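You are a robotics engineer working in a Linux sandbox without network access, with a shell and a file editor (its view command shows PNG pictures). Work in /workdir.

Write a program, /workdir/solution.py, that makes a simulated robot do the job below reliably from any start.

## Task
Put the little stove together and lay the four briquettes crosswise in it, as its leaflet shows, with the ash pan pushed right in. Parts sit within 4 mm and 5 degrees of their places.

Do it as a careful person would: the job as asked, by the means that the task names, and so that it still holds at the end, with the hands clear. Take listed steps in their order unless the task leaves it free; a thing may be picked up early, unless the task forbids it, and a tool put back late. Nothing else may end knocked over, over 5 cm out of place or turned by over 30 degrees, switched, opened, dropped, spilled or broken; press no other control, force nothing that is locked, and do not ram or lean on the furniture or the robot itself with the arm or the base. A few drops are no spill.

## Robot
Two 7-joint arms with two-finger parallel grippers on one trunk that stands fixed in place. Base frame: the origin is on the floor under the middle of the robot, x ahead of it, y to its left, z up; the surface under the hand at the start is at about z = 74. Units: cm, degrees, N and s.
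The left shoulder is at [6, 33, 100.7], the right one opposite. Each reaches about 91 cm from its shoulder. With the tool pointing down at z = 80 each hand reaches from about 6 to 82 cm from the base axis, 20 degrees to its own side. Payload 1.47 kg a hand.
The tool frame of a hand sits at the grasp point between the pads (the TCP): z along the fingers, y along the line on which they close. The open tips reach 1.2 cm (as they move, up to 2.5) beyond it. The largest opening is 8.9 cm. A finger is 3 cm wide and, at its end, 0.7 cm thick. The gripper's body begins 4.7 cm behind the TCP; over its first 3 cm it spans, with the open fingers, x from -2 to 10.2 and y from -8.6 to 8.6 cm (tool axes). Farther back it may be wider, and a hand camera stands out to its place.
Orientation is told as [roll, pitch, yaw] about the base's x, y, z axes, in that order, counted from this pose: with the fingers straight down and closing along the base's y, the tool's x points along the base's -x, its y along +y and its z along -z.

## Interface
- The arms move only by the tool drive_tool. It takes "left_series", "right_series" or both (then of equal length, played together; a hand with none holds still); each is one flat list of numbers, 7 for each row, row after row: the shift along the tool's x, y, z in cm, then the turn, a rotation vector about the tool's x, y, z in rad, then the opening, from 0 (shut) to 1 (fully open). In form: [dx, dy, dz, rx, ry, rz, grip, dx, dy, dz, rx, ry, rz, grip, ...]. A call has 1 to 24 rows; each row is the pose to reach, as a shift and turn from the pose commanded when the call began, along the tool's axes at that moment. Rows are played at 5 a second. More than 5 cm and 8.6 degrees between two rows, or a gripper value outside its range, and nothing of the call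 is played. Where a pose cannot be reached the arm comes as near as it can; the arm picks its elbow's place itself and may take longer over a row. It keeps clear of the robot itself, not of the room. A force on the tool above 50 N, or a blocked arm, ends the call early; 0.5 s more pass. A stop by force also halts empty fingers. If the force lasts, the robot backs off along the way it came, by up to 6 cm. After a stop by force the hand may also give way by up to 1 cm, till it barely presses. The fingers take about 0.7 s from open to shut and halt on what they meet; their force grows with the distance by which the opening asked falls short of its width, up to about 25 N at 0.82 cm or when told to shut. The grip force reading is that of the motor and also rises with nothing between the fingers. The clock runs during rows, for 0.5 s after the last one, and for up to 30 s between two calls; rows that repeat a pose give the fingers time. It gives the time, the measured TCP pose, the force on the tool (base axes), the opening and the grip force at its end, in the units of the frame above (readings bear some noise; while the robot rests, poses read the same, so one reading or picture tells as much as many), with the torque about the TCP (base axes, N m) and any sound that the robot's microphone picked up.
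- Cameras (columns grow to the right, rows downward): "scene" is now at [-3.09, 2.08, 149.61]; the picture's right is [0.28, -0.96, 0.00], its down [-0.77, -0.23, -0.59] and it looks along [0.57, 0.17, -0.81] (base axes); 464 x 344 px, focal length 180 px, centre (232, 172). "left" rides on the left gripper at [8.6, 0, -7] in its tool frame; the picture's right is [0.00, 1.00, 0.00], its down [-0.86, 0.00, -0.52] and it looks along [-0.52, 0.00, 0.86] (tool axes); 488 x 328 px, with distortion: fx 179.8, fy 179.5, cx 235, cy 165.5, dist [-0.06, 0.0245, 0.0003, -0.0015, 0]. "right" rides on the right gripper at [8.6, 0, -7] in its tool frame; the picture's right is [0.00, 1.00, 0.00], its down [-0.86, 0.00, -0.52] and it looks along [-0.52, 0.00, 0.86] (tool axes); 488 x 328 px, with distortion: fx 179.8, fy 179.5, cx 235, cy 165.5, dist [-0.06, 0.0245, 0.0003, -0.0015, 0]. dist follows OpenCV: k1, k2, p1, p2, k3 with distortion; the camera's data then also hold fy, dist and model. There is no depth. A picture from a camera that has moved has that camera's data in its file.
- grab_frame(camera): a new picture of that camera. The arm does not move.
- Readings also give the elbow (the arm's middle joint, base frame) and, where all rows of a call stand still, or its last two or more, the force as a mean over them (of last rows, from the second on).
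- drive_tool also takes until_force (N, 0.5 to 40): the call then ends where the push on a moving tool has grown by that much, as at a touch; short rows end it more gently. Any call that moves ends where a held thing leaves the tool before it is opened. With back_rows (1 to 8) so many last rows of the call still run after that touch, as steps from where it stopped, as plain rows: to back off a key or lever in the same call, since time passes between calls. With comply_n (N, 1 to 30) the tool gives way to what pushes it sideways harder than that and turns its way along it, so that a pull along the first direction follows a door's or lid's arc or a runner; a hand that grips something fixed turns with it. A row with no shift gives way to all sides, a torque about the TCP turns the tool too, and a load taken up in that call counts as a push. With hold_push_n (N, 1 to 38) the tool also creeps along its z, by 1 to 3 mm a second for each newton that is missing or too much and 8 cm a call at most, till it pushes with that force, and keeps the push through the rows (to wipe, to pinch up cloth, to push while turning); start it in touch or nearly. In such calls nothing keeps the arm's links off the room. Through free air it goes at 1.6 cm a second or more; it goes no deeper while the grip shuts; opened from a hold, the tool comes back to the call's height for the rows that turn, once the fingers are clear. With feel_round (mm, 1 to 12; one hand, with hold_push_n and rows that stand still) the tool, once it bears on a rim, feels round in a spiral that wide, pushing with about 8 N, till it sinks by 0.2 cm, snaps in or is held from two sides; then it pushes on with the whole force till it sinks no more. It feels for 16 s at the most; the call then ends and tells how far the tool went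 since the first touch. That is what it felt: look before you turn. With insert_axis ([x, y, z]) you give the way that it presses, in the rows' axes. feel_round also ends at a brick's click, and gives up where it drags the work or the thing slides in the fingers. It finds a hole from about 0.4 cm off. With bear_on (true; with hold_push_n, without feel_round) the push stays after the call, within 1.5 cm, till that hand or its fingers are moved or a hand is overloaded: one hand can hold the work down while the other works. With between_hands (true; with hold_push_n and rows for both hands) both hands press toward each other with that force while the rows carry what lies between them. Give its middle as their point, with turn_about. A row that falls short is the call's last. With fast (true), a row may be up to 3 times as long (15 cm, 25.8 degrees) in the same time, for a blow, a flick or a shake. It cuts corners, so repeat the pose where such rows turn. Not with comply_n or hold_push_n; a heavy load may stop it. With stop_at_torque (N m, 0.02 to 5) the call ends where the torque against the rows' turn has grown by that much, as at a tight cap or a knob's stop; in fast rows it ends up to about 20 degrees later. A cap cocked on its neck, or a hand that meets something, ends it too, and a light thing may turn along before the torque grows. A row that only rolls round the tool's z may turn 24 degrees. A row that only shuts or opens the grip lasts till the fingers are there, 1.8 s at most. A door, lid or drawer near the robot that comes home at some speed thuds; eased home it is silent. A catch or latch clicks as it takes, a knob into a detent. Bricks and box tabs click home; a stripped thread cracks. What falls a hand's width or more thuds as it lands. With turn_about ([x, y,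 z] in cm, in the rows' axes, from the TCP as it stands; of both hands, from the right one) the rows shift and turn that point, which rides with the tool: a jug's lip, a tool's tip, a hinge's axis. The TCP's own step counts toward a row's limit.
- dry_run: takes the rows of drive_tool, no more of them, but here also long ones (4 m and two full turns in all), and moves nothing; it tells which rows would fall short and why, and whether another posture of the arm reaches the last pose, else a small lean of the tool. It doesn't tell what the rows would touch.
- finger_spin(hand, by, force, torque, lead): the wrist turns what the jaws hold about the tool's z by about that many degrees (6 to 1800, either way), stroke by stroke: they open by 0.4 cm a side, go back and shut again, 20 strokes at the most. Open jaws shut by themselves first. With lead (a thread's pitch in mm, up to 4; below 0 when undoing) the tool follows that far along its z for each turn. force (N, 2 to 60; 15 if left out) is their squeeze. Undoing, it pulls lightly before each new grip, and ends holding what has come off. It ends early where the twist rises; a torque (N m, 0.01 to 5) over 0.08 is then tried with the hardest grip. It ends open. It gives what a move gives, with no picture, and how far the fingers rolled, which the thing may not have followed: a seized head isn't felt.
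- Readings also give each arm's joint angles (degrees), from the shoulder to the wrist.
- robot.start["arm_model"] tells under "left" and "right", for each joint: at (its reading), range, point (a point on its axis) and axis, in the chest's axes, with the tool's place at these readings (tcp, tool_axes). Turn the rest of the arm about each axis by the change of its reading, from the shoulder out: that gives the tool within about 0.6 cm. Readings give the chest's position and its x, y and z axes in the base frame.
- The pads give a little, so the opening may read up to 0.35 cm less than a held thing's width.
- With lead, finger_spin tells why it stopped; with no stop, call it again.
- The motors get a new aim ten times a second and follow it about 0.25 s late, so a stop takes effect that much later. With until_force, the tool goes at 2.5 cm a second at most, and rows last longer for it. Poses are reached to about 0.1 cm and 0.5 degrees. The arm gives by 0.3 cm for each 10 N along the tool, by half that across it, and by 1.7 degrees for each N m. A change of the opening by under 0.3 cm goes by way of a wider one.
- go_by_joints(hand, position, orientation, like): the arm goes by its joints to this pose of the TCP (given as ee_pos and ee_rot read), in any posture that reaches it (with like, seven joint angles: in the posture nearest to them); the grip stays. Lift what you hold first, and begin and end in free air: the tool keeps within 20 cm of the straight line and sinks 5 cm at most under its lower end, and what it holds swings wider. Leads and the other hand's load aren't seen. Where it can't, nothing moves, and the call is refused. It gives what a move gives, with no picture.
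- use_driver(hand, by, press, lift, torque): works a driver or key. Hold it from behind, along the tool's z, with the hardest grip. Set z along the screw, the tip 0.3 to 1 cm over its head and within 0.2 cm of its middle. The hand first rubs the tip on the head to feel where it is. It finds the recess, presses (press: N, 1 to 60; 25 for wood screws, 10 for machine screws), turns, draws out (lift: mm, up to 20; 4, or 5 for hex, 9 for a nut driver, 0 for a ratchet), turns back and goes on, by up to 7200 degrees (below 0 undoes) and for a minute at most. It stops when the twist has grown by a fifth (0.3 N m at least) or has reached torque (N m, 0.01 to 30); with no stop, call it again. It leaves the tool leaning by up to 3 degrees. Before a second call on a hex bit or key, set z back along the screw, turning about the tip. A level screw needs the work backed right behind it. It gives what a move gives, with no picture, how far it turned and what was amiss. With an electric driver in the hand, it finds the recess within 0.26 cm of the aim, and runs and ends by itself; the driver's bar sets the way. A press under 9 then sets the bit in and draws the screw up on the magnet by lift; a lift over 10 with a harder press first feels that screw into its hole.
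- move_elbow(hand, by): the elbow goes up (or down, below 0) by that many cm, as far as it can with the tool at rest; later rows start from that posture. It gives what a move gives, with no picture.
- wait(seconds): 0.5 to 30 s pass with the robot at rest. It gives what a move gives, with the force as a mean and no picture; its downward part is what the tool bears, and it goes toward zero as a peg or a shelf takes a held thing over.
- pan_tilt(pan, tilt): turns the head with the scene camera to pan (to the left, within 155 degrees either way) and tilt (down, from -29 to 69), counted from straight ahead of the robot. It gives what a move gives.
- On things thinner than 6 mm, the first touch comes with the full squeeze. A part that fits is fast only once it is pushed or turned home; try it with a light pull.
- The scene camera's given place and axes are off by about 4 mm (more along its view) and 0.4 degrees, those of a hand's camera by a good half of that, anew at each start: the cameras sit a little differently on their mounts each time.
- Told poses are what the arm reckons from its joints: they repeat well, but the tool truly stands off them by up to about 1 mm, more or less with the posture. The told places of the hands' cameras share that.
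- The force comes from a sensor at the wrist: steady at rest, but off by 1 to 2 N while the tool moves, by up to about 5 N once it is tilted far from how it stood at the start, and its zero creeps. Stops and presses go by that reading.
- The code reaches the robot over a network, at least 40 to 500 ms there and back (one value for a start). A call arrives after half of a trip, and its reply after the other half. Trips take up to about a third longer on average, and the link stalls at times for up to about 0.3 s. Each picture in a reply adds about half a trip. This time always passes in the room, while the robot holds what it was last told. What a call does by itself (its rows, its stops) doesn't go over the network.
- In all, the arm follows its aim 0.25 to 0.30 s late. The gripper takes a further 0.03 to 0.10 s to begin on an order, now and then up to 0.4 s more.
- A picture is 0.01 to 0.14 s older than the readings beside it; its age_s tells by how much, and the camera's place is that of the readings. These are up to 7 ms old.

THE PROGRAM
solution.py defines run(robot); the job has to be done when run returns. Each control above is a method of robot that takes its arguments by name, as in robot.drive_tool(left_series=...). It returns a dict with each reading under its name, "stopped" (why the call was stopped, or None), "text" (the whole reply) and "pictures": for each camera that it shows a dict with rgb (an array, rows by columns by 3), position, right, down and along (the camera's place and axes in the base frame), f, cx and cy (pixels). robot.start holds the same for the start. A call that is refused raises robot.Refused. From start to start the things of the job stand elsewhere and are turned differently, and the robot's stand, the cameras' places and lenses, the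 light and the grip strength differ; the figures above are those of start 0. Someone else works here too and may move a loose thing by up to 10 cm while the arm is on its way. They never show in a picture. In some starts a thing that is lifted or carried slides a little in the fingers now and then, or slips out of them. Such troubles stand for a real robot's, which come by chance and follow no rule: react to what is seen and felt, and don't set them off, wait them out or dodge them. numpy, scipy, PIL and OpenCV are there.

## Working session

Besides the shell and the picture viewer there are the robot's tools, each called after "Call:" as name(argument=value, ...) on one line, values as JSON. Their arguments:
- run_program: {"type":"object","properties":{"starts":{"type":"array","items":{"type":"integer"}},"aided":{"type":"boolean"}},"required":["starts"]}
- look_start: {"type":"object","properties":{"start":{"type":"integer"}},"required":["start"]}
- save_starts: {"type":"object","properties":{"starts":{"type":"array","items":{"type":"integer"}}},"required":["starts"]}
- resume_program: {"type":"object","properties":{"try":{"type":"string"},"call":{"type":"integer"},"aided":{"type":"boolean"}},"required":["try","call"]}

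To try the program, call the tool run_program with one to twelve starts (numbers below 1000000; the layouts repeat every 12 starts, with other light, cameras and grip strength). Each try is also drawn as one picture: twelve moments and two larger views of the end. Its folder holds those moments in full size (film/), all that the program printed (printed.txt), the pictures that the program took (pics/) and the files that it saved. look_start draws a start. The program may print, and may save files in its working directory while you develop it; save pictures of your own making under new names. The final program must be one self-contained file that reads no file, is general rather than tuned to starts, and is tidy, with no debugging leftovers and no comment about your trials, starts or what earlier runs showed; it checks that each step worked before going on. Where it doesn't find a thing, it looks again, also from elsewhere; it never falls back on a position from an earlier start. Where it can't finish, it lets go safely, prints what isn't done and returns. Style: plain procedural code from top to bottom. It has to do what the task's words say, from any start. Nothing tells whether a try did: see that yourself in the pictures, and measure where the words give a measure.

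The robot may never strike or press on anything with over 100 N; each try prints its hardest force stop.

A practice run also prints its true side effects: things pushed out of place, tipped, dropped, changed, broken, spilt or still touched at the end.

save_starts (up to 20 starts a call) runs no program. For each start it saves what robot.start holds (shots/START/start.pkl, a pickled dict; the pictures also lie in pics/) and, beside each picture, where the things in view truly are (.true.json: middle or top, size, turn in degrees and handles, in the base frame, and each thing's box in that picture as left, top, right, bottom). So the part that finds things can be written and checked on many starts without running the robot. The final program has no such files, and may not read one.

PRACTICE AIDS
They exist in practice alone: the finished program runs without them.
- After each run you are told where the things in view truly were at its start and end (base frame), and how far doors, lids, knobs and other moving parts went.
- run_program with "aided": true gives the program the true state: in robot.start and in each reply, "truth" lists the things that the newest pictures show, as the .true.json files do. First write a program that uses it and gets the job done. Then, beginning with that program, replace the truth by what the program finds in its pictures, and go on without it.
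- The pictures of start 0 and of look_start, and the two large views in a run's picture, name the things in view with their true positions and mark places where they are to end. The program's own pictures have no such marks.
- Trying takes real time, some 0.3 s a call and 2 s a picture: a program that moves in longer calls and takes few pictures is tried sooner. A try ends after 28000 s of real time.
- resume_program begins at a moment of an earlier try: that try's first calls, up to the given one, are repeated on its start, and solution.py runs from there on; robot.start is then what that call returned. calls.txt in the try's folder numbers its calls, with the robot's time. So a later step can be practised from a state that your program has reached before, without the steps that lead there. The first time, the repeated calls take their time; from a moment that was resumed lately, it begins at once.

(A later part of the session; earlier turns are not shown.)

View /workdir/pics/a.png

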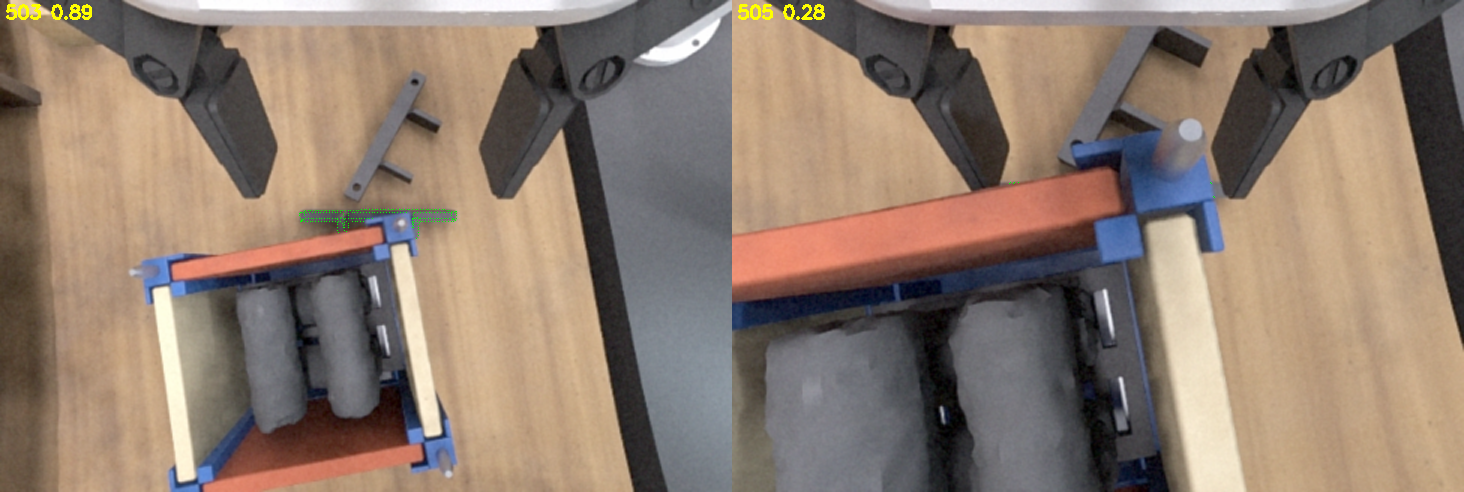

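```bash
cd /workdir && ls && wc -l src/* src_031/* && cat build.sh && diff -r src src_031 | head -400
```

```text
build.sh
chk.py
crop.py
dev.py
drops.py
drops2.py
drops_show.py
droptest.py
e031.txt
ed.py
endchk.py
ev.sh
exp1.py
exp2.py
exp3.py
exp4.py
exp5.py
exp6.py
explib.py
fitdev.py
hooks.py
lg.sh
ln.sh
mont.py
nudge.py
o1.txt
o2.txt
ov.py
p1.py
p2.py
p3.py
pics
q1.pkl
q2.pkl
runs
shots
show.py
solution.py
solution_020.py
solution_031.py
src
src_019
src_020
src_031
start0
t1.py
t10.py
t11.py
t12.py
t13.py
t14.py
t15.py
t16.py
t17.py
t18.py
t19.py
t2.py
t20.py
t21.py
t22.py
t23.py
t24.py
t25.py
t26.py
t27.py
t28.py
t29.py
t3.py
t30.py
t31.py
t32.py
t33.py
t34.py
t35.py
t36.py
t37.py
t38.py
t39.py
t4.py
t40.py
t41.py
t42.py
t43.py
t44.py
t45.py
t46.py
t5.py
t6.py
t7.py
t8.py
t9.py
tools.py
track.py
turntest.py
variants.py
    69 src/a_head.py
   136 src/b_models.py
   522 src/c_vision.py
   117 src/d_motion.py
   265 src/e_plan.py
   597 src/f_job.py
    69 src_031/a_head.py
   125 src_031/b_models.py
   511 src_031/c_vision.py
   117 src_031/d_motion.py
   248 src_031/e_plan.py
   591 src_031/f_job.py
  3367 total
#!/bin/bash
cd /workdir; cat src/[a-z]_*.py > solution.py
[ "$1" = dbg ] && cat hooks.py $2 >> solution.py
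python -c "import ast;ast.parse(open('solution.py').read())" && wc -l solution.py
diff -r src/b_models.py src_031/b_models.py
53d52
< WRIST = np.array(box((-6.5, 6.5), (-6.5, 6.5), (-31, -20)))   # in the tool's frame
67,76d65
< 
< 
< def stances(kind):
<     """The ways in which a part comes to lie on the bench: a pot rest may also fall on its back or its top."""
<     back, top = pose((0, 0.48, 0.9), (90, 0, 0)), flat(0, -0.18, 1.28, 180) @ pose(turn=(158, 0, 0))
<     return [np.eye(4)] + [back, flat(0, 0, 0, 180) @ back, top] * (kind == "pot rest")
< 
< 
< def overturned(part):
<     return part["kind"] == "pot rest" and part["pose"][2, 2] < 0.7
diff -r src/c_vision.py src_031/c_vision.py
101d100
<         view["any"] = 1 - view["wood"]
276,277c275,277
< def candidates(kind, name, views, others, base, count, region):
<     """Scores and level poses in a region of the bench at which a colour, seen from above, has the part's outline."""
---
> def candidates(kind, views, others, base, count):
>     """Scores and level poses at which the part's colour, seen from above, has the part's outline."""
>     name, heights, _ = LOOKS[kind]
282c282
<     for height in LOOKS[kind][1]:
---
>     for height in heights:
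288c288
<             score += cv2.filter2D(plan, -1, inner / inner.sum() - ring / ring.sum()) * region
---
>             score += cv2.filter2D(plan, -1, inner / inner.sum() - ring / ring.sum()) * state["bench"]
331,333c331,332
<     hiding = [(solid(p["kind"]), F @ inv(frame_pose()) @ p["pose"]) for p in built if LAYERS[p["step"]] <= 3]
<     hiding += [(solid(p["kind"]), p["pose"]) for p in state["lost"]]
<     return fit("frame", F, views, spread, things(*parts[:1], *built) + hiding, None, riders, calibrate)
---
>     inside = [(solid(p["kind"]), F @ inv(frame_pose()) @ p["pose"]) for p in built if LAYERS[p["step"]] <= 3]
>     return fit("frame", F, views, spread, things(*parts[:1], *built) + inside, None, riders, calibrate)
337,341c336,337
<     """Finds the frame. The first time, the two cameras' mounts are measured on it as well.
< 
<     Later on, parts cover its blue, so round its last place it is also sought by its outline against the wood.
<     """
<     first, guesses, results = not parts, [], []
---
>     """Finds the frame. The first time, the two cameras' mounts are measured on it as well."""
>     first, results = not parts, []
347,349c343
<         outlined = candidates("frame", "any", views, [], 0, 10, norm(BENCH - F[:2, 3], axis=2) < 16)
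<         guesses = [(1, T) for _, T in [(1, F), *outlined] if gap(T, F)[1] < 60]
<     for score, F in guesses + candidates("frame", "blue", views, [], 0, 6, state["bench"]):
---
>     for score, F in candidates("frame", views, [], 0, 6):
354,356c348,349
<         if share > 0.6:
<             results.append((share + 0.5 * score, F, dict(state["mount"])))
<     if not results:
---
>         results.append((0.5 * score + share, share, F, dict(state["mount"])))
>     if not results or max(r[1] for r in results) < 0.6:
358c351
<     _, F, state["mount"] = max(results, key=lambda r: r[0])
---
>     _, _, F, state["mount"] = max(results, key=lambda r: r[0])
405c398
<     """Finds the parts that lie on the bench or stand in the rack."""
---
>     """Finds the parts that stand the right way up on the bench or in the rack."""
410,414c403,405
<             count = missing_kinds().count(kind) + 5
<             for score, T in candidates(kind, LOOKS[kind][0], views, things()[:1], 0.8 * racked, count, state["bench"]):
<                 for stance in stances(kind):
<                     P, share = fit(kind, T @ stance, views, on_table(0.5, 3), things() + [(RACK_SLOT, T)] * racked, T)
<                     results.append((score + share, P))
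---
>             for score, T in candidates(kind, views, things()[:1], 0.8 * racked, missing_kinds().count(kind) + 5):
>                 T, share = fit(kind, T, views, on_table(0.5, 3), things() + [(RACK_SLOT, T)] * racked)
>                 results.append((score + share, T))
466c457
<     centre, ways = core(kind).mean(0), np.array(stances(kind))[:, :3, :3]
---
>     centre = core(kind).mean(0)
474,475c465
<         unlikely = (turns.as_matrix()[:, 2] @ ways[:, 2].T).max(1) < 0.3
<         return volume[tuple(np.moveaxis(cells, 2, 0))].mean(1) - unlikely, heights
---
>         return volume[tuple(np.moveaxis(cells, 2, 0))].mean(1) - (turns.apply(UP)[:, 2] < 0.3), heights
481d470
<     turns *= Rotation.from_matrix(ways[rng.integers(len(ways), size=count) * rng.integers(2, size=count)])
diff -r src/e_plan.py src_031/e_plan.py
25c25
<     return np.concatenate([skin(hand_boxes(width), 0.7), skin(WRIST, 2)])
---
>     return skin(hand_boxes(width), 0.7)
29,32c29,31
<     """A cost for leaning far, and for being near the end of the arm's reach or of the wrist's roll."""
<     (spare, roll), lean = posture(hand, T), np.degrees(np.arccos(min(-T[2, 2], 1)))
<     return (2 * max(2.5 - spare, 0) ** 2 + (max(abs(roll) - 130, 0) / 8) ** 2 + abs(roll) / 300
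<             + (max(lean - 33, 0) / 6) ** 2 + FAR * (spare < 0.3 or lean > 60))
---
>     """A cost for being near the end of the arm's reach or of the wrist's roll."""
>     spare, roll = posture(hand, T)
>     return 2 * max(2.5 - spare, 0) ** 2 + FAR * (spare < 0.3) + (max(abs(roll) - 130, 0) / 8) ** 2 + abs(roll) / 300
39d37
<     cost += TOUCH * ramp(points[:, 2].min(), TABLE, TABLE - 0.3)
91,98d88
< def turning_grasps():
<     """The ways to take a pot rest that is to be rolled over: by its fins, from all round their tips."""
<     hold = HOLDS["pot rest"][0]
<     for yaw, roll in itertools.product((90, 270), range(0, 155, 5)):
<         grip = pose((0, 2.7, 1.25), (-roll, 0, 0)) @ flat(0, 0, 0, yaw) @ DOWN @ pose((0, 0, -tip_reach(hold.width)))
<         yield 0, hold, grip, grip
< 
< 
102,103c92
<     ways = turning_grasps() if overturned(part) else grasps(part["kind"], built)
<     for hand, (cost, hold, pick, grip) in itertools.product(HANDS, ways):
---
>     for hand, (cost, hold, pick, grip) in itertools.product(HANDS, grasps(part["kind"], built)):
238,241c227
<     """Poses to put a part aside, clear of all else and of where the frame is going; the best first.
< 
<     An overturned part is to come nearer, and round toward its feet by as much as the hand can roll it at one go.
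<     """
---
>     """Poses to put a part aside, clear of all else and of where the frame is going; the best first."""
255d240
<     now = 46 + 0.6j * now.imag if overturned(part) else now
263,265c248
<     ways = [S for S in stances(part["kind"]) if S[2, :3] @ part["pose"][2, :3] > -0.3]
<     spots = [T for _, T in sorted(options, key=lambda option: option[0])[:400]]
<     return [T @ S for S in ways for T in spots[:150]] if overturned(part) else spots
---
>     return [T for _, T in sorted(options, key=lambda option: option[0])[:400]]
diff -r src/f_job.py src_031/f_job.py
144,146c144,145
<     about = flat(*part["pose"][:3, 3], yaw_of(part["pose"]))
<     T, share = fit(part["kind"], part["pose"], views, spread, things(part), about)
<     if min(share, fit(part["kind"], T, views[-1:], on_table(0.03, 0.2), things(part), about)[1]) < least_share(part):
---
>     T, share = fit(part["kind"], part["pose"], views, spread, things(part))
>     if min(share, fit(part["kind"], T, views[-1:], on_table(0.03, 0.2), things(part))[1]) < least_share(part):
210,211c209
<         hidden = (layer in (1, 2) or part["kind"] == "narrow tile") and layer + 1 in layers
<         if hidden or not part["built"]:
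---
>         if not part["built"] or layer in (1, 2) and layer + 1 in layers:
405,415c403,409
<     """Moves a part to the first of the spots to which a hand brings it freely, or else to the least cramped one."""
<     options = []
<     for spot in spots[::1 + len(spots) // 24]:
<         options.append((best_grasp(part, spot, False), spot))
<         if options[-1][0][0] < TOUCH:
<             break
<     (cost, *grasp), spot = min(options, key=lambda option: option[0][0], default=((FAR,), None))
<     if cost >= FAR:
<         raise Trouble(f"no hand can move the {part['kind']}")
<     take(part, *grasp)
<     put_down(grasp[0], spot)
---
>     """Moves a part to the first of the spots to which a hand can bring it."""
>     for spot in spots[::1 + len(spots) // 12]:
>         cost, *grasp = best_grasp(part, spot, False)
>         if cost < FAR:
>             take(part, *grasp)
>             return put_down(grasp[0], spot)
>     raise Trouble(f"no hand can move the {part['kind']}")
548c542
<     if strays and (strays[-1]["kind"] != kind or len(strays) > 1 or overturned(strays[-1])):
---
>     if strays and (strays[-1]["kind"] != kind or len(strays) > 1):
```

```bash
cd /workdir && cat src/a_head.py src/b_models.py
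```

```text
"""Puts the test stove together as its leaflet shows.

Every part is found in the hand cameras' pictures by its colour and outline, and measured by
fitting a model of its edges. The fits are tight, so each part is measured again in the hand,
together with the frame, just before it goes in. Units: cm, degrees and N.
"""
import collections
import functools
import itertools

import cv2
import numpy as np
from numpy.linalg import inv, norm
from scipy.spatial.transform import Rotation

HANDS = ("left", "right")
UP = np.array([0.0, 0.0, 1.0])
TABLE = 74.0   # height of the bench

state = {}   # the robot, its hands and what they hold, the cameras' mounts, and maps of the bench
parts = []   # the frame, then each other part: its kind, its pose, and the step in which it was built in


class Trouble(Exception):
    """A step did not work."""


# ---------------------------------------------------------------- poses

def pose(shift=(0, 0, 0), turn=(0, 0, 0)):
    """A 4 x 4 pose from a shift and a rotation vector in degrees."""
    T = np.eye(4)
    T[:3, :3] = Rotation.from_rotvec(np.array(turn, float), degrees=True).as_matrix()
    T[:3, 3] = shift
    return T


def flat(x, y, z, yaw):
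    """A level pose."""
    return pose((x, y, z), (0, 0, yaw))


def placed(T, points):
    return np.asarray(points, float) @ T[:3, :3].T + T[:3, 3]


def turn_of(T):
    return Rotation.from_matrix(T[:3, :3]).as_rotvec(degrees=True)


def yaw_of(T):
    return np.degrees(np.arctan2(T[1, 0], T[0, 0]))


def wrap(angle):
    return (angle + 180) % 360 - 180


def unit(v):
    return v / np.maximum(norm(v, axis=-1, keepdims=True), 1e-9)


def gap(A, B):
    """Distance and angle between two poses."""
    return norm(A[:3, 3] - B[:3, 3]), norm(turn_of(inv(A) @ B))


DOWN = pose(turn=(0, 180, 0))   # the tool with its fingers straight down



# ---------------------------------------------------------------- shapes of the parts and the hand

def box(xs, ys, zs, mirror=""):
    """A box as its two corners, and its mirror images across the named axes."""
    return [np.sort([[a * xs[0], b * ys[0], zs[0]], [a * xs[1], b * ys[1], zs[1]]], axis=0)
            for a in (1, -1)[:1 + ("x" in mirror)] for b in (1, -1)[:1 + ("y" in mirror)]]


# Each shape stands on z = 0, and the fingers close on it along its y. The frame's front is its -y.
SHAPES = {kind: np.array(boxes) for kind, boxes in {
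    "frame": box((-8.6, 8.6), (-7.8, 7.8), (0, 0.5)) + box((-6.15, 6.15), (-11.3, -7.8), (0, 0.5))
    + box((7, 8.6), (-7.8, 7.8), (0, 4.9), "x") + box((5.8, 7), (-7.8, 7.8), (0, 4.3), "x")
    + box((-7, 7), (6.1, 7.8), (0, 4.9)) + box((-7, 7), (-7.8, -6.1), (3.9, 4.9))
    + box((6.9, 8.6), (6.1, 7.8), (4.3, 13.55), "xy") + box((6.02, 6.9), (5.22, 6.1), (4.3, 13.55), "xy")
    + box((8.34, 8.6), (5.03, 6.1), (4.9, 13.55), "xy") + box((5.83, 6.9), (7.54, 7.8), (4.9, 13.55), "xy"),
    "pan": box((0, 12.92), (-5.6, 5.6), (0, 0.2)) + box((0, 12.92), (5.4, 5.6), (0, 2.55), "y")
    + box((12.72, 12.92), (-5.6, 5.6), (0, 2.55)) + box((-0.27, 0), (-6.2, 6.2), (0, 3.63))
    + box((-4.71, 0), (-0.75, 0.75), (0.67, 2.64)),
    "grate": box((-6.85, 6.85), (-0.78, 0.78), (0, 0.6)) + box((-6.85, 6.85), (3.85, 5.05), (0, 0.6), "y")
    + box((5.82, 6.85), (-4, 4), (0, 0.6), "x")
    + sum((box((1.553 * i - 0.39, 1.553 * i + 0.39), (-4, 4), (0, 0.6)) for i in range(-3, 4)), [])
    + box((-2.96, 2.96), (-0.35, 0.35), (0, 1.68)) + box((-4.47, 4.47), (4.33, 4.77), (0, 1), "y"),
    "briquette": box((-4.8, 4.8), (-1.6, 1.6), (1.1, 2.4)) + box((-4.8, 4.8), (-0.65, 0.65), (0.15, 3.35))
    + box((-4.8, 4.8), (-1.22, 1.22), (0.53, 2.97)),
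    "narrow tile": box((-5.96, 5.96), (-0.555, 0.555), (0, 8.5)),
    "wide tile": box((-6.77, 6.77), (-0.55, 0.55), (0, 8.5)),
    "pot rest": box((-8.3, 8.3), (-0.9, 0.9), (0, 0.96)) + box((3.1, 3.7), (0.9, 4.96), (0, 0.96), "x")
    + box((3.1, 3.7), (1.27, 4.96), (0, 1.96), "x"),
}.items()}
PINS = np.array(box((7.35, 8.15), (6.6, 7.4), (13.55, 15.1), "xy"))
RACK_SLOT = np.array(box((-5, 5), (0.7, 1.6), (-0.8, 1.8), "y") + box((-5, 5), (-1.6, 1.6), (-0.8, -0.1)))
BRIQUETTE_SKIN = np.array([[end * (4.3 + 0.7 * np.sin(a)), r * np.cos(b), 1.75 + r * np.sin(b)]
                           for end in (1, -1) for a in np.radians([0, 22, 45, 68, 90])
                           for r in [1.05 + 0.7 * np.cos(a)] for b in np.radians(np.arange(0, 360, 15))])

# The leaflet's steps: each part and its place in the frame.
PLACES = [("pan", flat(0, -7.8, 0.5, 90)), ("grate", flat(0, 0, 4.3, 0)),
          ("briquette", flat(0, 2.68, 4.9, 0)), ("briquette", flat(0, -2.68, 4.9, 0)),
          ("briquette", flat(2.68, 0, 8.4, 90)), ("briquette", flat(-2.68, 0, 8.4, 90)),
          ("narrow tile", flat(7.62, 0, 4.9, 90)), ("narrow tile", flat(-7.62, 0, 4.9, 90)),
          ("wide tile", flat(0, 6.82, 4.9, 0)), ("wide tile", flat(0, -6.82, 4.9, 0)),
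          ("pot rest", flat(7.75, 0, 13.55, 90)), ("pot rest", flat(-7.75, 0, 13.55, -90))]
LAYERS = [0, 1, 2, 2, 3, 3, 4, 4, 4, 4, 5, 5]   # from the grate up, each layer covers those before it

# The shelf that overhangs the back of the bench, and the leaflets that lean on it
SHELF_EDGE = 79.5
SHELF = [(np.array(box((0, 14), (-70, 70), (4.2, 5.5))), pose((SHELF_EDGE, 0, TABLE))),
         (np.array(box((0, 4), (-70, 70), (0, 35))), pose((SHELF_EDGE, 0, TABLE + 5.5), (0, 32, 0)))]

FULL_OPENING = 8.89
WRIST = np.array(box((-6.5, 6.5), (-6.5, 6.5), (-31, -20)))   # in the tool's frame


def solid(kind):
    return np.concatenate([SHAPES[kind], PINS]) if kind == "frame" else SHAPES[kind]


def bounds(kind):
    return np.array([[SHAPES[kind][:, 0].min(0), SHAPES[kind][:, 1].max(0)]])


def flips(kind):
    """The turns about the upright after which a part looks the same."""
    return (0,) if kind in ("frame", "pan", "pot rest") else (0, 180)


def stances(kind):
    """The ways in which a part comes to lie on the bench: a pot rest may also fall on its back or its top."""
    back, top = pose((0, 0.48, 0.9), (90, 0, 0)), flat(0, -0.18, 1.28, 180) @ pose(turn=(158, 0, 0))
    return [np.eye(4)] + [back, flat(0, 0, 0, 180) @ back, top] * (kind == "pot rest")


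def overturned(part):
    return part["kind"] == "pot rest" and part["pose"][2, 2] < 0.7


def tip_reach(width):
    """How far the fingertips reach beyond the grasp point; they swing on links."""
    return np.sqrt(5.5 ** 2 - (width / 2 - 0.9) ** 2) - 3.0


def hand_boxes(width):
    """The hand at this opening, in the tool's frame; the last two boxes are its camera."""
    w, tip = width / 2, tip_reach(width)
    return np.array(box((-1.6, 1.6), (w, w + 0.75), (tip - 1, tip), "y")
                    + box((-1.6, 1.6), (w, w + 1.2), (tip - 4, tip - 1), "y")
                    + box((-1.6, 1.6), (w + 0.3, w + 2.5), (tip - 6, tip - 3.6), "y")
                    + box((-0.8, 0.8), (w + 1, w + 4), (tip - 7, tip - 5.2), "y")
                    + box((-0.8, 0.8), (1, w + 4.9), (tip - 9.5, tip - 6.2), "y")
                    + box((-2.3, 3.3), (-5.4, 5.4), (-10, -4.7)) + box((-3.9, 3.9), (-5.2, 5.2), (-20, -9))
                    + box((-5.7, -3), (-1.8, 1.8), (-12, -8.4)) + box((3.7, 8.7), (-1, 1), (-12.8, -9.3))
                    + box((8, 11.5), (-1.3, 1.3), (-9.8, -6.6)))


def distance_to(boxes, points):
    """Distance of each point from the nearest box, below 0 inside it."""
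    out = np.maximum(boxes[:, 0] - points[:, None], points[:, None] - boxes[:, 1])
    return (norm(np.maximum(out, 0), axis=2) + np.minimum(out.max(2), 0)).min(1)


def hides(boxes, eye, points):
    """Whether a box stands between the eye and each point."""
    ray = (eye - points)[:, None] + 1e-9
    a, b = (boxes[:, 0] + 0.004 - points[:, None]) / ray, (boxes[:, 1] - 0.004 - points[:, None]) / ray
    enters, leaves = np.minimum(a, b).max(2), np.maximum(a, b).min(2)
    return ((enters < leaves) & (leaves > 0) & (enters < 1)).any(1)


def skin(boxes, step):
    """Points on the outside of the boxes."""
    points = []
    for low, high in boxes:
        grid = np.array(list(itertools.product(
            *[np.linspace(a, b, int(np.ceil((b - a) / step)) + 1) for a, b in zip(low, high)])))
        points.append(grid[(np.isclose(grid, low) | np.isclose(grid, high)).any(1)])
    points = np.concatenate(points)
    return points[distance_to(boxes, points) > -0.01]


@functools.cache
def edges(kind):
    """Points along the edges of a shape, and the edge's direction at each."""
    boxes, points, directions = SHAPES[kind], [], []
    for axis in range(3):
        along, u, v = np.roll(np.eye(3), -axis, axis=0)
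        steps = np.arange((boxes @ along).min() + 0.151, (boxes @ along).max(), min(np.ptp(boxes @ along) / 8, 0.3))
        grid = np.array(list(itertools.product(steps, np.unique(boxes @ u), np.unique(boxes @ v)))) @ [along, u, v]
        for shift in (-0.14, 0.14):
            filled = sum(distance_to(boxes, grid + shift * along + 0.01 * (a * u + b * v)) < 0
                         for a in (1, -1) for b in (1, -1))
            grid = grid[filled % 2 == 1]
        points.append(grid)
        directions.append(np.tile(along, (len(grid), 1)))
    return np.concatenate(points), np.concatenate(directions)
```

```bash
cd /workdir && cat src/c_vision.py
```

```text
# ---------------------------------------------------------------- pictures

CAMERA = pose((8.56, 0, -7.03), (0, -31.15, 0)) @ pose(turn=(0, 0, 90))   # in the tool's frame

# kind: its colour, the heights at which its outline is sought, and how true its shape is
LOOKS = {"frame": ("blue", (0.5, 4.9, 13.5), 0.03), "pan": ("steel", (1.5,), 0.04), "grate": ("dark", (0.6,), 0.03),
         "briquette": ("dark", (1.75,), 0.12), "pot rest": ("dark", (0.9,), 0.03),
         "narrow tile": ("beige", (8.5,), 0.06), "wide tile": ("red", (8.5,), 0.06)}


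def ramp(x, zero, one):
    return np.clip((x - zero) / (one - zero), 0, 1)


def camera(view):
    return view["told"] @ state["mount"][view["hand"]]


def pixels(view, points):
    """Projects points given in the camera's frame."""
    depth = np.maximum(points[..., 2], 0.3)
    x, y = points[..., 0] / depth, points[..., 1] / depth
    fx, fy, cx, cy, k1, k2, p1, p2, k3 = view["lens"]
    r = np.minimum(x * x + y * y, 4)
    s = 1 + r * (k1 + r * (k2 + r * k3))
    return np.stack([fx * (x * s + 2 * p1 * x * y + p2 * (r + 2 * x * x)) + cx,
                     fy * (y * s + p1 * (r + 2 * y * y) + 2 * p2 * x * y) + cy], -1)


def sample(image, uv, method=cv2.INTER_LINEAR):
    """Reads an image at a list or a grid of pixels; it is 0 outside."""
    if uv.ndim == 2:
        return sample(image, uv[:, None], method)[:, 0]
    return cv2.remap(image, np.clip(uv, -9, 9999).astype(np.float32), None, method)


def seen_at(view, image, points):
    return sample(image, pixels(view, placed(inv(camera(view)), points)))


def uncovered(view, things):
    """A mask of the pixels that show none of the things' boxes."""
    mask = np.ones(view["image"].shape[:2], np.uint8)
    for boxes, T in things:
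        for piece in boxes:
            points = placed(inv(camera(view)) @ T, skin(piece[None], 3))
            points = points[points[:, 2] > np.maximum(0.3 * norm(points[:, :2], axis=1), 1)]
            if len(points):
                cv2.fillConvexPoly(mask, cv2.convexHull(np.rint(pixels(view, points)).astype(np.int32)), 0)
    return cv2.erode(mask, np.ones((5, 5)), borderValue=0).astype(np.float32)


def view_of(hand, picture, width):
    """A picture with its camera's told pose and lens, and a mask of what the fingers leave clear."""
    told = pose(picture["position"])
    told[:3, :3] = Rotation.from_matrix(np.array([picture["right"], picture["down"], picture["along"]]).T).as_matrix()
    view = {"hand": hand, "told": told, "image": cv2.GaussianBlur(picture["rgb"].astype(np.float32), (0, 0), 0.5),
            "lens": (picture["f"], picture.get("fy", picture["f"]), picture["cx"], picture["cy"],
                     *picture.get("dist", np.zeros(5)))}
    view["clear"] = uncovered(view, [(hand_boxes(width)[:-2], told @ inv(CAMERA))])
    return view


def snapshot(hand):
    return state["robot"].grab_frame(camera=hand)["pictures"][hand]


def look(hand):
    """Takes a picture. The camera's place in it is also a fine reading of the tool's pose."""
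    view = view_of(hand, snapshot(hand), opening(hand))
    note_tool(hand, view["told"] @ inv(CAMERA), 0.4)
    return view


def log_colour(view):
    return np.log(cv2.GaussianBlur(view["image"], (0, 0), 0.6) + 4)


def learn_wood(hand, views):
    """Takes the bench's colour in this camera as the measure for all other colours."""
    bench = np.array([(x, y, TABLE) for x in range(35, 75) for y in range(-30, 30)], float)
    tones = np.concatenate([seen_at(view, log_colour(view), bench)[seen_at(view, view["clear"], bench) > 0.9]
                            for view in views])
    state["wood"][hand] = np.median(tones[tones[:, 0] - tones[:, 2] > 0.2], axis=0)


def colour(view, name):
    """For each pixel, how well it matches a named colour, from 0 to 1."""
    if "wood" not in view:
        r, g, b = np.moveaxis(log_colour(view) - state["wood"][view["hand"]], 2, 0)
        warm, green, light = r - b, g - (r + b) / 2, (r + g + b) / 3
        blue = ramp(warm, -0.75, -1.05)
        grey = ramp(warm + 0.35 * np.minimum(light + 0.3, 0), -0.2, -0.45) * ramp(green, 0.03, 0)
        grey *= ramp(warm, -1.25, -0.95)
        red = ramp(green, -0.08, -0.16) * ramp(warm, 0, 0.2)
        view.update(blue=blue, dark=grey * ramp(light, 0.1, -0.1), steel=np.maximum(grey * ramp(light, -0.5, 0), red),
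                    beige=ramp(green, -0.01, 0.02) * ramp(green - 0.2 * warm, 0.03, 0.06) * ramp(light, -1.5, 0.6),
                    red=red * ramp(light, -2, 0), wood=ramp(abs(warm), 0.18, 0.08) * ramp(abs(green), 0.05, 0.025))
        view["any"] = 1 - view["wood"]
    return view[name]


# ---------------------------------------------------------------- fitting a shape to pictures

def in_sight(view, points, others):
    """Which points lie in the picture, hidden neither by the hand nor by other things."""
    seen = seen_at(view, view["clear"], points) > 0.9
    for boxes, T in others:
        seen[seen] = ~hides(boxes, placed(inv(T), camera(view)[:3, 3]), placed(inv(T), points[seen]))
    return seen


def visible_edges(kind, T, view, others):
    """Edge points that the view shows, their directions, and on which sides the part lies."""
    to_camera = inv(camera(view)) @ T
    eye = inv(to_camera)[:3, 3]
    if kind == "briquette":
        hull = cv2.convexHull(pixels(view, placed(to_camera, BRIQUETTE_SKIN)).astype(np.float32), returnPoints=False)
        corners = BRIQUETTE_SKIN[hull[:, 0]]
        runs = [(a + (b - a) * (i + 0.5) / n, unit(b - a)) for a, b in zip(corners, np.roll(corners, -1, 0))
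                for n in [int(norm(b - a) / 0.3) + 1] for i in range(n)]
        points, directions = np.moveaxis(np.array(runs), 1, 0)
    else:
        points, directions = edges(kind)
        every = slice(None, None, 2 if norm(eye) > 30 and len(points) > 1000 else 1)
        points, directions = points[every], directions[every]
    keep = in_sight(view, placed(T, points), others)
    keep &= norm(np.cross(directions, unit(points - eye)), axis=1) > 0.3
    points, directions = points[keep], directions[keep]
    across = unit(np.cross(directions, points - eye))
    margin = 0.6 if kind == "briquette" else 0.15
    sides = np.array([hides(SHAPES[kind], eye, eye + 3 * (points + s * margin * across - eye)) for s in (1, -1)]).T
    if kind == "briquette":
        inward = (across * ((0, 0, 1.75) - points)).sum(1)
        sides = np.array([inward > 0, inward <= 0]).T
    return points, directions, sides


def edge_evidence(kind, T, view, others, about, span, play):
    """Across each visible edge: the picture's contrast, and how the edge moves with part and camera."""
    points, directions, sides = visible_edges(kind, T, view, others)
    if len(points) < 5:
        return None
    to_camera = inv(camera(view)) @ T
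    q = placed(to_camera, points)
    uv = pixels(view, q)
    along = unit(pixels(view, placed(to_camera, points + 0.01 * directions)) - uv)
    normal = along[:, ::-1] * (1, -1)
    rate = np.stack([((pixels(view, q + 0.01 * e) - uv) * normal).sum(1) / 0.01 for e in np.eye(3)], 1)
    to_about = inv(about) @ camera(view)
    push = rate @ to_about[:3, :3].T
    J = np.zeros((len(q), 18))
    J[:, :6] = np.c_[push, np.radians(np.cross(placed(to_about, q), push))]
    J[:, 6 + 6 * HANDS.index(view["hand"]):][:, :6] = -np.c_[rate, np.radians(np.cross(q, rate))]

    line = uv[:, None] + np.arange(-span - 2, span + 2.1, 0.5)[:, None] * normal[:, None]
    tones = sum(sample(view["image"], line + s * along[:, None], cv2.INTER_CUBIC) for s in (-1, 0, 1)) / 3
    contrast = norm(tones[:, 5:-3] - tones[:, 3:-5], axis=2) * sample(view["clear"], line[:, 4:-4])
    own = ramp(sample(colour(view, LOOKS[kind][0]), line), 0, 0.5)
    inside, outside = (np.maximum(own[:, 8:] * s[:, :1], own[:, :-8] * s[:, 1:]) for s in (sides, ~sides))
    own = inside * (1 - 0.7 * outside * (LOOKS[kind][0] != "dark"))

    offsets = uv[:, None] - uv
    apart = abs((offsets * normal[:, None]).sum(2))
    crowded = ((apart > 0.4) & (apart < 2.6) & (norm(offsets, axis=2) < 4.5) & (abs(normal @ normal.T) > 0.8)).any(1)
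    error = np.hypot(0.3, max(LOOKS[kind][2], play) * norm(rate, axis=1)) * np.where(crowded, 3, 1)
    in_line = ((apart < 2) & (abs(normal @ normal.T) > 0.95)).sum(1)
    return J, contrast, 0.3 + 0.7 * own, error, 4 / (5 + in_line), ~sides.all(1)


SCATTER = np.vstack([np.zeros(6), np.random.default_rng(0).normal(size=(4000, 6))])


def best_twist(J, strength, spread, span):
    """Of many twists within the spread, the one that puts most edges on contrast."""
    few = slice(None, None, len(J) // 500 + 1)
    J, strength = J[few, :6], strength[few]
    best, rows = np.zeros(6), np.arange(len(J))
    for scale in (1, 0.3, 0.1):
        blur = max(0.1 * scale * np.median(norm(J * spread, axis=1)), 0.5)
        soft = cv2.GaussianBlur(strength.astype(np.float32), (0, 1), 2 * blur)
        twists = best + SCATTER * spread * scale
        at = np.clip(np.rint(2 * (twists @ J.T + span)).astype(int), 0, 4 * span)
        best = twists[np.argmax(soft[rows, at].mean(1) * (1 - 0.01 * ((twists / spread) ** 2).sum(1)))]
    return best


def fit(kind, T, views, spread, others=(), about=None, riders=(), calibrate=False):
    """Fits a part's pose to the pictures, and with calibrate also the cameras' mounts.

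    spread is how far the pose may be off, along and about the axes of about (or its own).
    others may hide the part; riders are kinds and poses on the part that move with it.
    Returns the pose and the share of its outline that the pictures bear out.
    """
    about, pieces = T if about is None else about, [(kind, np.eye(4)), *riders]
    spread = np.concatenate([spread, np.tile(np.repeat([0.2, 0.4], 3), 2) * (1 if calibrate else 1e-4)])
    total, share = np.zeros(18), 0.0
    for span in (36, 8, 4):
        hiding = [*others, *[(solid(name), T @ seat) for name, seat in pieces]]
        evidence = [e for name, seat in pieces for view in views
                    if (e := edge_evidence(name, T @ seat, view, hiding, about, span, 0.12 * (name != kind)))]
        if not evidence:
            return T, 0.0
        J, contrast, own, error, worth, outline = (np.concatenate(column) for column in zip(*evidence))
        twist = np.zeros(18)
        if span > 8:
            strength = np.minimum(contrast, 25) * own * (worth / error)[:, None] ** 0.5
            twist[:6] = best_twist(J, strength, spread[:6], span)
        else:
            left, middle, right = contrast[:, :-2], contrast[:, 1:-1], contrast[:, 2:]
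            peaks = ((middle >= left) & (middle > right)) * np.sqrt(middle) * own[:, 1:-1]
            bend = np.minimum(left + right - 2 * middle, -1e-3)
            places = np.arange(0.5 - span, span - 0.4, 0.5) + 0.25 * (left - right) / bend
            rows = np.arange(len(J))
            for loose in np.array([1, 0.6, 0.3, 0.1]) * span / 4:
                width = np.minimum(error, 1.5) + loose
                nearness = np.exp(-0.5 * ((places - (J @ twist)[:, None]) / (2 * width[:, None])) ** 2)
                pick = np.argmax(peaks * nearness, 1)
                offset = places[rows, pick]
                firm = ramp(middle[rows, pick], 3, 14) * own[rows, pick + 1] * (peaks[rows, pick] > 0)
                for _ in range(3):
                    weight = worth * firm / error ** 2 / (1 + ((offset - J @ twist) / width) ** 2) ** 2
                    twist = np.linalg.solve((J.T * weight) @ J + np.diag(spread ** -2.0),
                                            (J.T * weight) @ offset - total / spread ** 2)
            borne = (abs(offset - J @ twist) < 0.3 + 1.2 * np.minimum(error, 1.5)) * ramp(firm, 0.1, 0.5)
            counts = np.where(outline, 1, 0.4)
            share = borne @ counts / (counts.sum() + 8)
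        total += twist
        step = about @ pose(twist[:3], twist[3:6]) @ inv(about)
        T, about = step @ T, step @ about
        for hand, change in zip(HANDS, twist[6:].reshape(2, 6) * calibrate):
            state["mount"][hand] = state["mount"][hand] @ pose(change[:3], change[3:])
    return T, share


def on_table(shift, turn, height=0.05):
    """The spread of a pose that can only slide and turn on a level surface."""
    return np.array([shift, shift, height, 0.1, 0.1, turn])


# ---------------------------------------------------------------- finding parts

CELL = 0.4
BENCH = np.stack(np.meshgrid(np.arange(18, 94, CELL), np.arange(-66, 70, CELL), indexing="ij"), -1)


def bench_points(height):
    return np.dstack([BENCH, np.full(BENCH.shape[:2], TABLE + height)])


def seen_from_above(name, views, masks, height):
    """For each bench cell, how well the pictures agree on the colour at that height."""
    points = bench_points(height)
    total, weights = 0, 1e-9
    for view, mask in zip(views, masks):
        rays = camera(view)[:3, 3] - points
        weight = seen_at(view, mask, points) * (np.maximum(rays[..., 2], 0) / norm(rays, axis=2)) ** 4
        total = total + weight * np.log1p(8 * seen_at(view, colour(view, name), points))
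        weights = weights + weight
    return (np.expm1(total / weights) / 8).astype(np.float32)


def map_bench(views):
    """Marks the cells on and close round the wooden bench; things farther off are no part of the job."""
    wood = seen_from_above("wood", views, [view["clear"] for view in views], 0) > 0.4
    labels = cv2.connectedComponents(cv2.morphologyEx(wood.astype(np.uint8), cv2.MORPH_OPEN, np.ones((5, 5))))[1]
    sizes = np.bincount(labels.ravel())[1:]
    if sizes.sum() < 5000:
        raise Trouble("the bench is not in sight")
    cells = BENCH[np.isin(labels, 1 + np.flatnonzero(sizes > 0.1 * sizes.max()))]
    state["bench"] = ((BENCH > cells.min(0) - 11) & (BENCH < cells.max(0) + 11)).all(2)


def candidates(kind, name, views, others, base, count, region):
    """Scores and level poses in a region of the bench at which a colour, seen from above, has the part's outline."""
    masks = [view["clear"] * uncovered(view, others) for view in views]
    cells = np.stack(np.meshgrid(*[np.arange(-40, 41) * CELL] * 2, [0], indexing="ij"), -1).reshape(-1, 3)
    yaws = np.arange(0, 360 // len(flips(kind)), 4)
    scores, found = np.zeros((len(yaws), *BENCH.shape[:2])), []
    for height in LOOKS[kind][1]:
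        plan = seen_from_above(name, views, masks, base + height)
        flattened = SHAPES[kind][SHAPES[kind][:, 1, 2] > height - 1.4] * (1, 1, 0) + [(0, 0, -9), (0, 0, 9)]
        for score, yaw in zip(scores, yaws):
            outside = distance_to(flattened, placed(flat(0, 0, 0, -yaw), cells)).reshape(81, 81)
            inner, ring = ramp(outside, 0.2, -0.2), ramp(outside, -0.2, 0.2) * (outside < 1.1)
            score += cv2.filter2D(plan, -1, inner / inner.sum() - ring / ring.sum()) * region
    for _ in range(count):
        k, i, j = np.unravel_index(scores.argmax(), scores.shape)
        if scores[k, i, j] < 0.1:
            break
        found.append((scores[k, i, j], flat(*BENCH[i, j], TABLE + base, yaws[k])))
        scores[abs(wrap((yaws - yaws[k]) * 360 / (yaws[-1] + 4))) < 50, max(i - 6, 0):i + 7, max(j - 6, 0):j + 7] = 0
    return found


def footprint(kind, T):
    """Distance of each bench cell from the part, seen from above."""
    free = np.ones(BENCH.shape[:2], np.uint8)
    free[cells_of(placed(T, skin(SHAPES[kind], CELL)))] = 0
    return cv2.distanceTransform(free, cv2.DIST_L2, 5) * CELL


def things(*but):
    """Boxes and poses of all that is known, but for the named parts."""
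    known = [(solid(p["kind"]), p["pose"]) for p in parts if all(p is not q for q in but)]
    return known + [(RACK_SLOT, T) for T in state["rack"]] + SHELF


def frame_pose():
    return parts[0]["pose"]


def open_steps():
    return [step for step in range(len(PLACES)) if all(p["step"] != step for p in parts)]


def set_frame(F):
    """Notes a new pose of the frame; what is built in goes along."""
    change = F @ inv(frame_pose())
    for part in parts:
        if part["built"]:
            part["pose"] = change @ part["pose"]


def fit_frame(F, views, spread, calibrate=False):
    """Fits the frame together with the tiles and rests that cover it."""
    built = [p for p in parts[1:] if p["built"]]
    riders = [PLACES[p["step"]] for p in built if LAYERS[p["step"]] > 3]
    hiding = [(solid(p["kind"]), F @ inv(frame_pose()) @ p["pose"]) for p in built if LAYERS[p["step"]] <= 3]
    hiding += [(solid(p["kind"]), p["pose"]) for p in state["lost"]]
    return fit("frame", F, views, spread, things(*parts[:1], *built) + hiding, None, riders, calibrate)


def find_frame(views):
    """Finds the frame. The first time, the two cameras' mounts are measured on it as well.

    Later on, parts cover its blue, so round its last place it is also sought by its outline against the wood.
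    """
    first, guesses, results = not parts, [], []
    if not first:
        F, share = fit_frame(frame_pose(), views, on_table(0.4, 2))
        if share > 0.72:
            set_frame(F)
            return True
        outlined = candidates("frame", "any", views, [], 0, 10, norm(BENCH - F[:2, 3], axis=2) < 16)
        guesses = [(1, T) for _, T in [(1, F), *outlined] if gap(T, F)[1] < 60]
    for score, F in guesses + candidates("frame", "blue", views, [], 0, 6, state["bench"]):
        if first:
            state["mount"] = {hand: np.eye(4) for hand in HANDS}
        for spread in (on_table(0.6, 3), on_table(0.2, 1)):
            F, share = fit_frame(F, views, spread, first)
        if share > 0.6:
            results.append((share + 0.5 * score, F, dict(state["mount"])))
    if not results:
        return False
    _, F, state["mount"] = max(results, key=lambda r: r[0])
    if first:
        parts.append({"kind": "frame", "pose": F, "built": True, "step": None})
    set_frame(F)
    return True


def missing_kinds():
    """A kind for each part that has not been found."""
    kinds = [kind for kind, _ in PLACES]
    for part in parts[1:]:
        kinds.remove(part["kind"])
    return kinds


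@functools.cache
def core(kind):
    """Points a little way inside a part."""
    inset = np.minimum(0.25, 0.45 * np.diff(SHAPES[kind], axis=1)) * [[1], [-1]]
    return skin(SHAPES[kind] + inset, 1)


def roughness(T, views):
    """How uneven the pictures are where a briquette would lie; a true one is plain."""
    points, slopes = placed(T, skin(np.array(box((-3.8, 3.8), (-0.7, 0.7), (1.5, 2.6))), 0.3)), [[1]]
    for view in views:
        slope = norm(np.gradient(log_colour(view).mean(2)), axis=0)
        slopes.append(seen_at(view, slope, points)[in_sight(view, points, things())])
    return np.concatenate(slopes).mean()


def try_pose(kind, T, views, spread=(0.6, 0.6, 0.4, 3, 3, 5)):
    """Fits a part near any pose. Nothing bears it out where something known takes up that room."""
    for scale in (1, 0.3):
        T, share = fit(kind, T, views, scale * np.array(spread), things())
    if kind == "briquette":
        T = T @ pose((0, 0, 1.75), (-np.degrees(np.arctan2(T[2, 1], T[2, 2])), 0, 0)) @ pose((0, 0, -1.75))
    shared = max(np.mean(distance_to(boxes, placed(inv(P) @ T, core(kind))) < -0.1) for boxes, P in things())
    false = shared > 0.1 or kind == "briquette" and share > 0.5 and roughness(T, views) > 0.06
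    return share * (not false), T


def add_part(kind, T):
    parts.append({"kind": kind, "pose": T, "built": False, "step": None})


def find_on_bench(views):
    """Finds the parts that lie on the bench or stand in the rack."""
    slots, state["rack"] = state["rack"], []
    for kind in ("pan", "grate", "narrow tile", "wide tile", "pot rest", "briquette"):
        results, racked = [], "tile" in kind
        if kind in missing_kinds():
            count = missing_kinds().count(kind) + 5
            for score, T in candidates(kind, LOOKS[kind][0], views, things()[:1], 0.8 * racked, count, state["bench"]):
                for stance in stances(kind):
                    P, share = fit(kind, T @ stance, views, on_table(0.5, 3), things() + [(RACK_SLOT, T)] * racked, T)
                    results.append((score + share, P))
        for value, T in sorted(results, key=lambda r: -r[0]):
            body = placed(T, skin(SHAPES[kind], 1))
            shared = np.mean([distance_to(boxes, placed(inv(P), body)) < 0.3 for boxes, P in things()], axis=1)
            if kind in missing_kinds() and value > 0.95 and shared.max() < 0.15:
                add_part(kind, T)
                state["rack"] += [T] * racked
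    if all(any(gap(T, slot)[0] < 1.5 for slot in slots) for T in state["rack"]):
        state["rack"] = slots


def still_lost(former):
    """Of the parts known before, one by one those that have not turned up again."""
    for part in former:
        same = [p for p in parts if p["kind"] == part["kind"] and gap(p["pose"], part["pose"])[0] < 1]
        if part["kind"] in missing_kinds() and not same:
            yield part


def find_again(part, views):
    """Looks for a part round the pose at which it was last known."""
    close_share, close = try_pose(part["kind"], part["pose"], views, (0.1, 0.25, 0.02, 0.1, 0.1, 1))
    share, T = try_pose(part["kind"], part["pose"], views)
    if close_share > max(share - 0.08, 0.55) or share > 0.6:
        add_part(part["kind"], close if close_share > share - 0.08 else T)


def unexplained(name, views, middle):
    """For each cell of the space round a spot, how well the pictures agree on a new thing of this colour."""
    alike = [(solid(p["kind"]), p["pose"]) for p in parts if LOOKS[p["kind"]][0] == name]
    space = np.stack(np.mgrid[-60:61, -60:61, 0:48], -1).reshape(121, -1, 3) * CELL + (*middle, TABLE)
    total, count = 0, 1
    for view in views:
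        marks = np.where(colour(view, name) > 0.3, uncovered(view, alike), -0.5 - 2 * uncovered(view, things()))
        seen = seen_at(view, np.dstack([marks * view["clear"], view["clear"]]), space)
        total, count = total + seen[..., 0], count + seen[..., 1]
    return (total / count).reshape(121, 121, 48)


def height_map():
    """For each bench cell, how high the known things stand there."""
    tops = np.zeros(BENCH.shape[:2], np.float32)
    for boxes, T in things()[:-len(SHELF)]:
        points = placed(T, skin(boxes, 0.3))
        np.maximum.at(tops, cells_of(points), points[:, 2] - TABLE)
    return cv2.erode(tops, np.ones((2, 2)))


def find_fallen(part, views):
    """Looks for a part in any pose, lying on other things, round the spot where it was lost."""
    kind, middle, rng = part["kind"], part["pose"][:2, 3], np.random.default_rng(len(views))
    volume, tops = unexplained(LOOKS[kind][0], views, middle), height_map()
    centre, ways = core(kind).mean(0), np.array(stances(kind))[:, :3, :3]
    body = rng.permutation(core(kind))[:200] - centre

    def settle(spots, turns):
        points = body @ turns.as_matrix().transpose(0, 2, 1) + np.pad(spots, ((0, 0), (0, 1)))[:, None]
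        heights = (at_cells(tops, points) - points[..., 2]).max(1) + 0.25
        points[..., 2] += heights[:, None]
        cells = np.clip(np.rint((points - (*middle, 0)) / CELL).astype(int) + (60, 60, 0), 0, (120, 120, 47))
        unlikely = (turns.as_matrix()[:, 2] @ ways[:, 2].T).max(1) < 0.3
        return volume[tuple(np.moveaxis(cells, 2, 0))].mean(1) - unlikely, heights

    count, keep = 30000, 60
    tilts = rng.normal(size=(count, 3)) * (1, 1, 0) * rng.choice([3, 10, 20, 30], (count, 1))
    yaws = yaw_of(part["pose"]) + rng.normal(size=(count, 1)) * rng.choice([10, 40, 180], (count, 1))
    turns = Rotation.from_rotvec(yaws * UP, degrees=True) * Rotation.from_rotvec(tilts, degrees=True)
    turns *= Rotation.from_matrix(ways[rng.integers(len(ways), size=count) * rng.integers(2, size=count)])
    spots = middle + rng.normal(size=(count, 2)) * rng.choice([2, 5, 9], (count, 1))
    best = np.argsort(-settle(spots, turns)[0])[:keep]
    for scale in np.geomspace(1, 0.08, 12):
        jitter = rng.normal(size=(keep, 120, 5)) * scale * (np.arange(120) > 0)[:, None]
        best, jitter = np.repeat(best, 120), jitter.reshape(-1, 5)
        spots, turns = spots[best] + 1.2 * jitter[:, :2], turns[best] * Rotation.from_rotvec(0.2 * jitter[:, 2:])
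        scores, heights = settle(spots, turns)
        best = scores.reshape(keep, 120).argmax(1) + 120 * np.arange(keep)
    guesses = []
    for i in best[np.argsort(-scores[best])]:
        T = pose((*spots[i], TABLE + heights[i]), turns[i].as_rotvec(degrees=True)) @ pose(-centre)
        known = [other @ flat(0, 0, 0, flip) for other in guesses for flip in flips(kind)]
        if len(guesses) < 8 and all(apart(kind, T, other) > 1.5 for other in known):
            guesses.append(T)
    share, T = max((try_pose(kind, T, views) for T in guesses), key=lambda result: result[0])
    if share > 0.55:
        add_part(kind, T)


def map_clutter(views):
    """For each bench cell, up to what height something unknown may stand there."""
    masks = [view["clear"] * uncovered(view, things()[:-len(SHELF)]) for view in views]
    taken = np.min([footprint(p["kind"], p["pose"]) for p in parts], axis=0) > 2
    taken &= BENCH[..., 0] < SHELF_EDGE - 0.5
    state["clutter"] = np.zeros(BENCH.shape[:2])
    for height in np.arange(0, 17, 2.0):
        points = bench_points(height)
        seen = np.array([seen_at(view, mask, points) > 0.9 for view, mask in zip(views, masks)])
        wood = np.array([seen_at(view, colour(view, "wood"), points) > 0.5 for view in views])
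        taken &= (seen & wood).sum(0) < 0.4 * seen.sum(0)
        state["clutter"][cv2.morphologyEx(taken.astype(np.uint8), cv2.MORPH_OPEN, np.ones((2, 2))) > 0] = height + 1


def cells_of(points):
    cells = np.clip(np.rint((points[..., :2] - BENCH[0, 0]) / CELL).astype(int), 0, np.array(BENCH.shape[:2]) - 1)
    return cells[..., 0], cells[..., 1]


def at_cells(grid, points):
    """Reads a map of the bench at level positions."""
    return grid[cells_of(points)]
```

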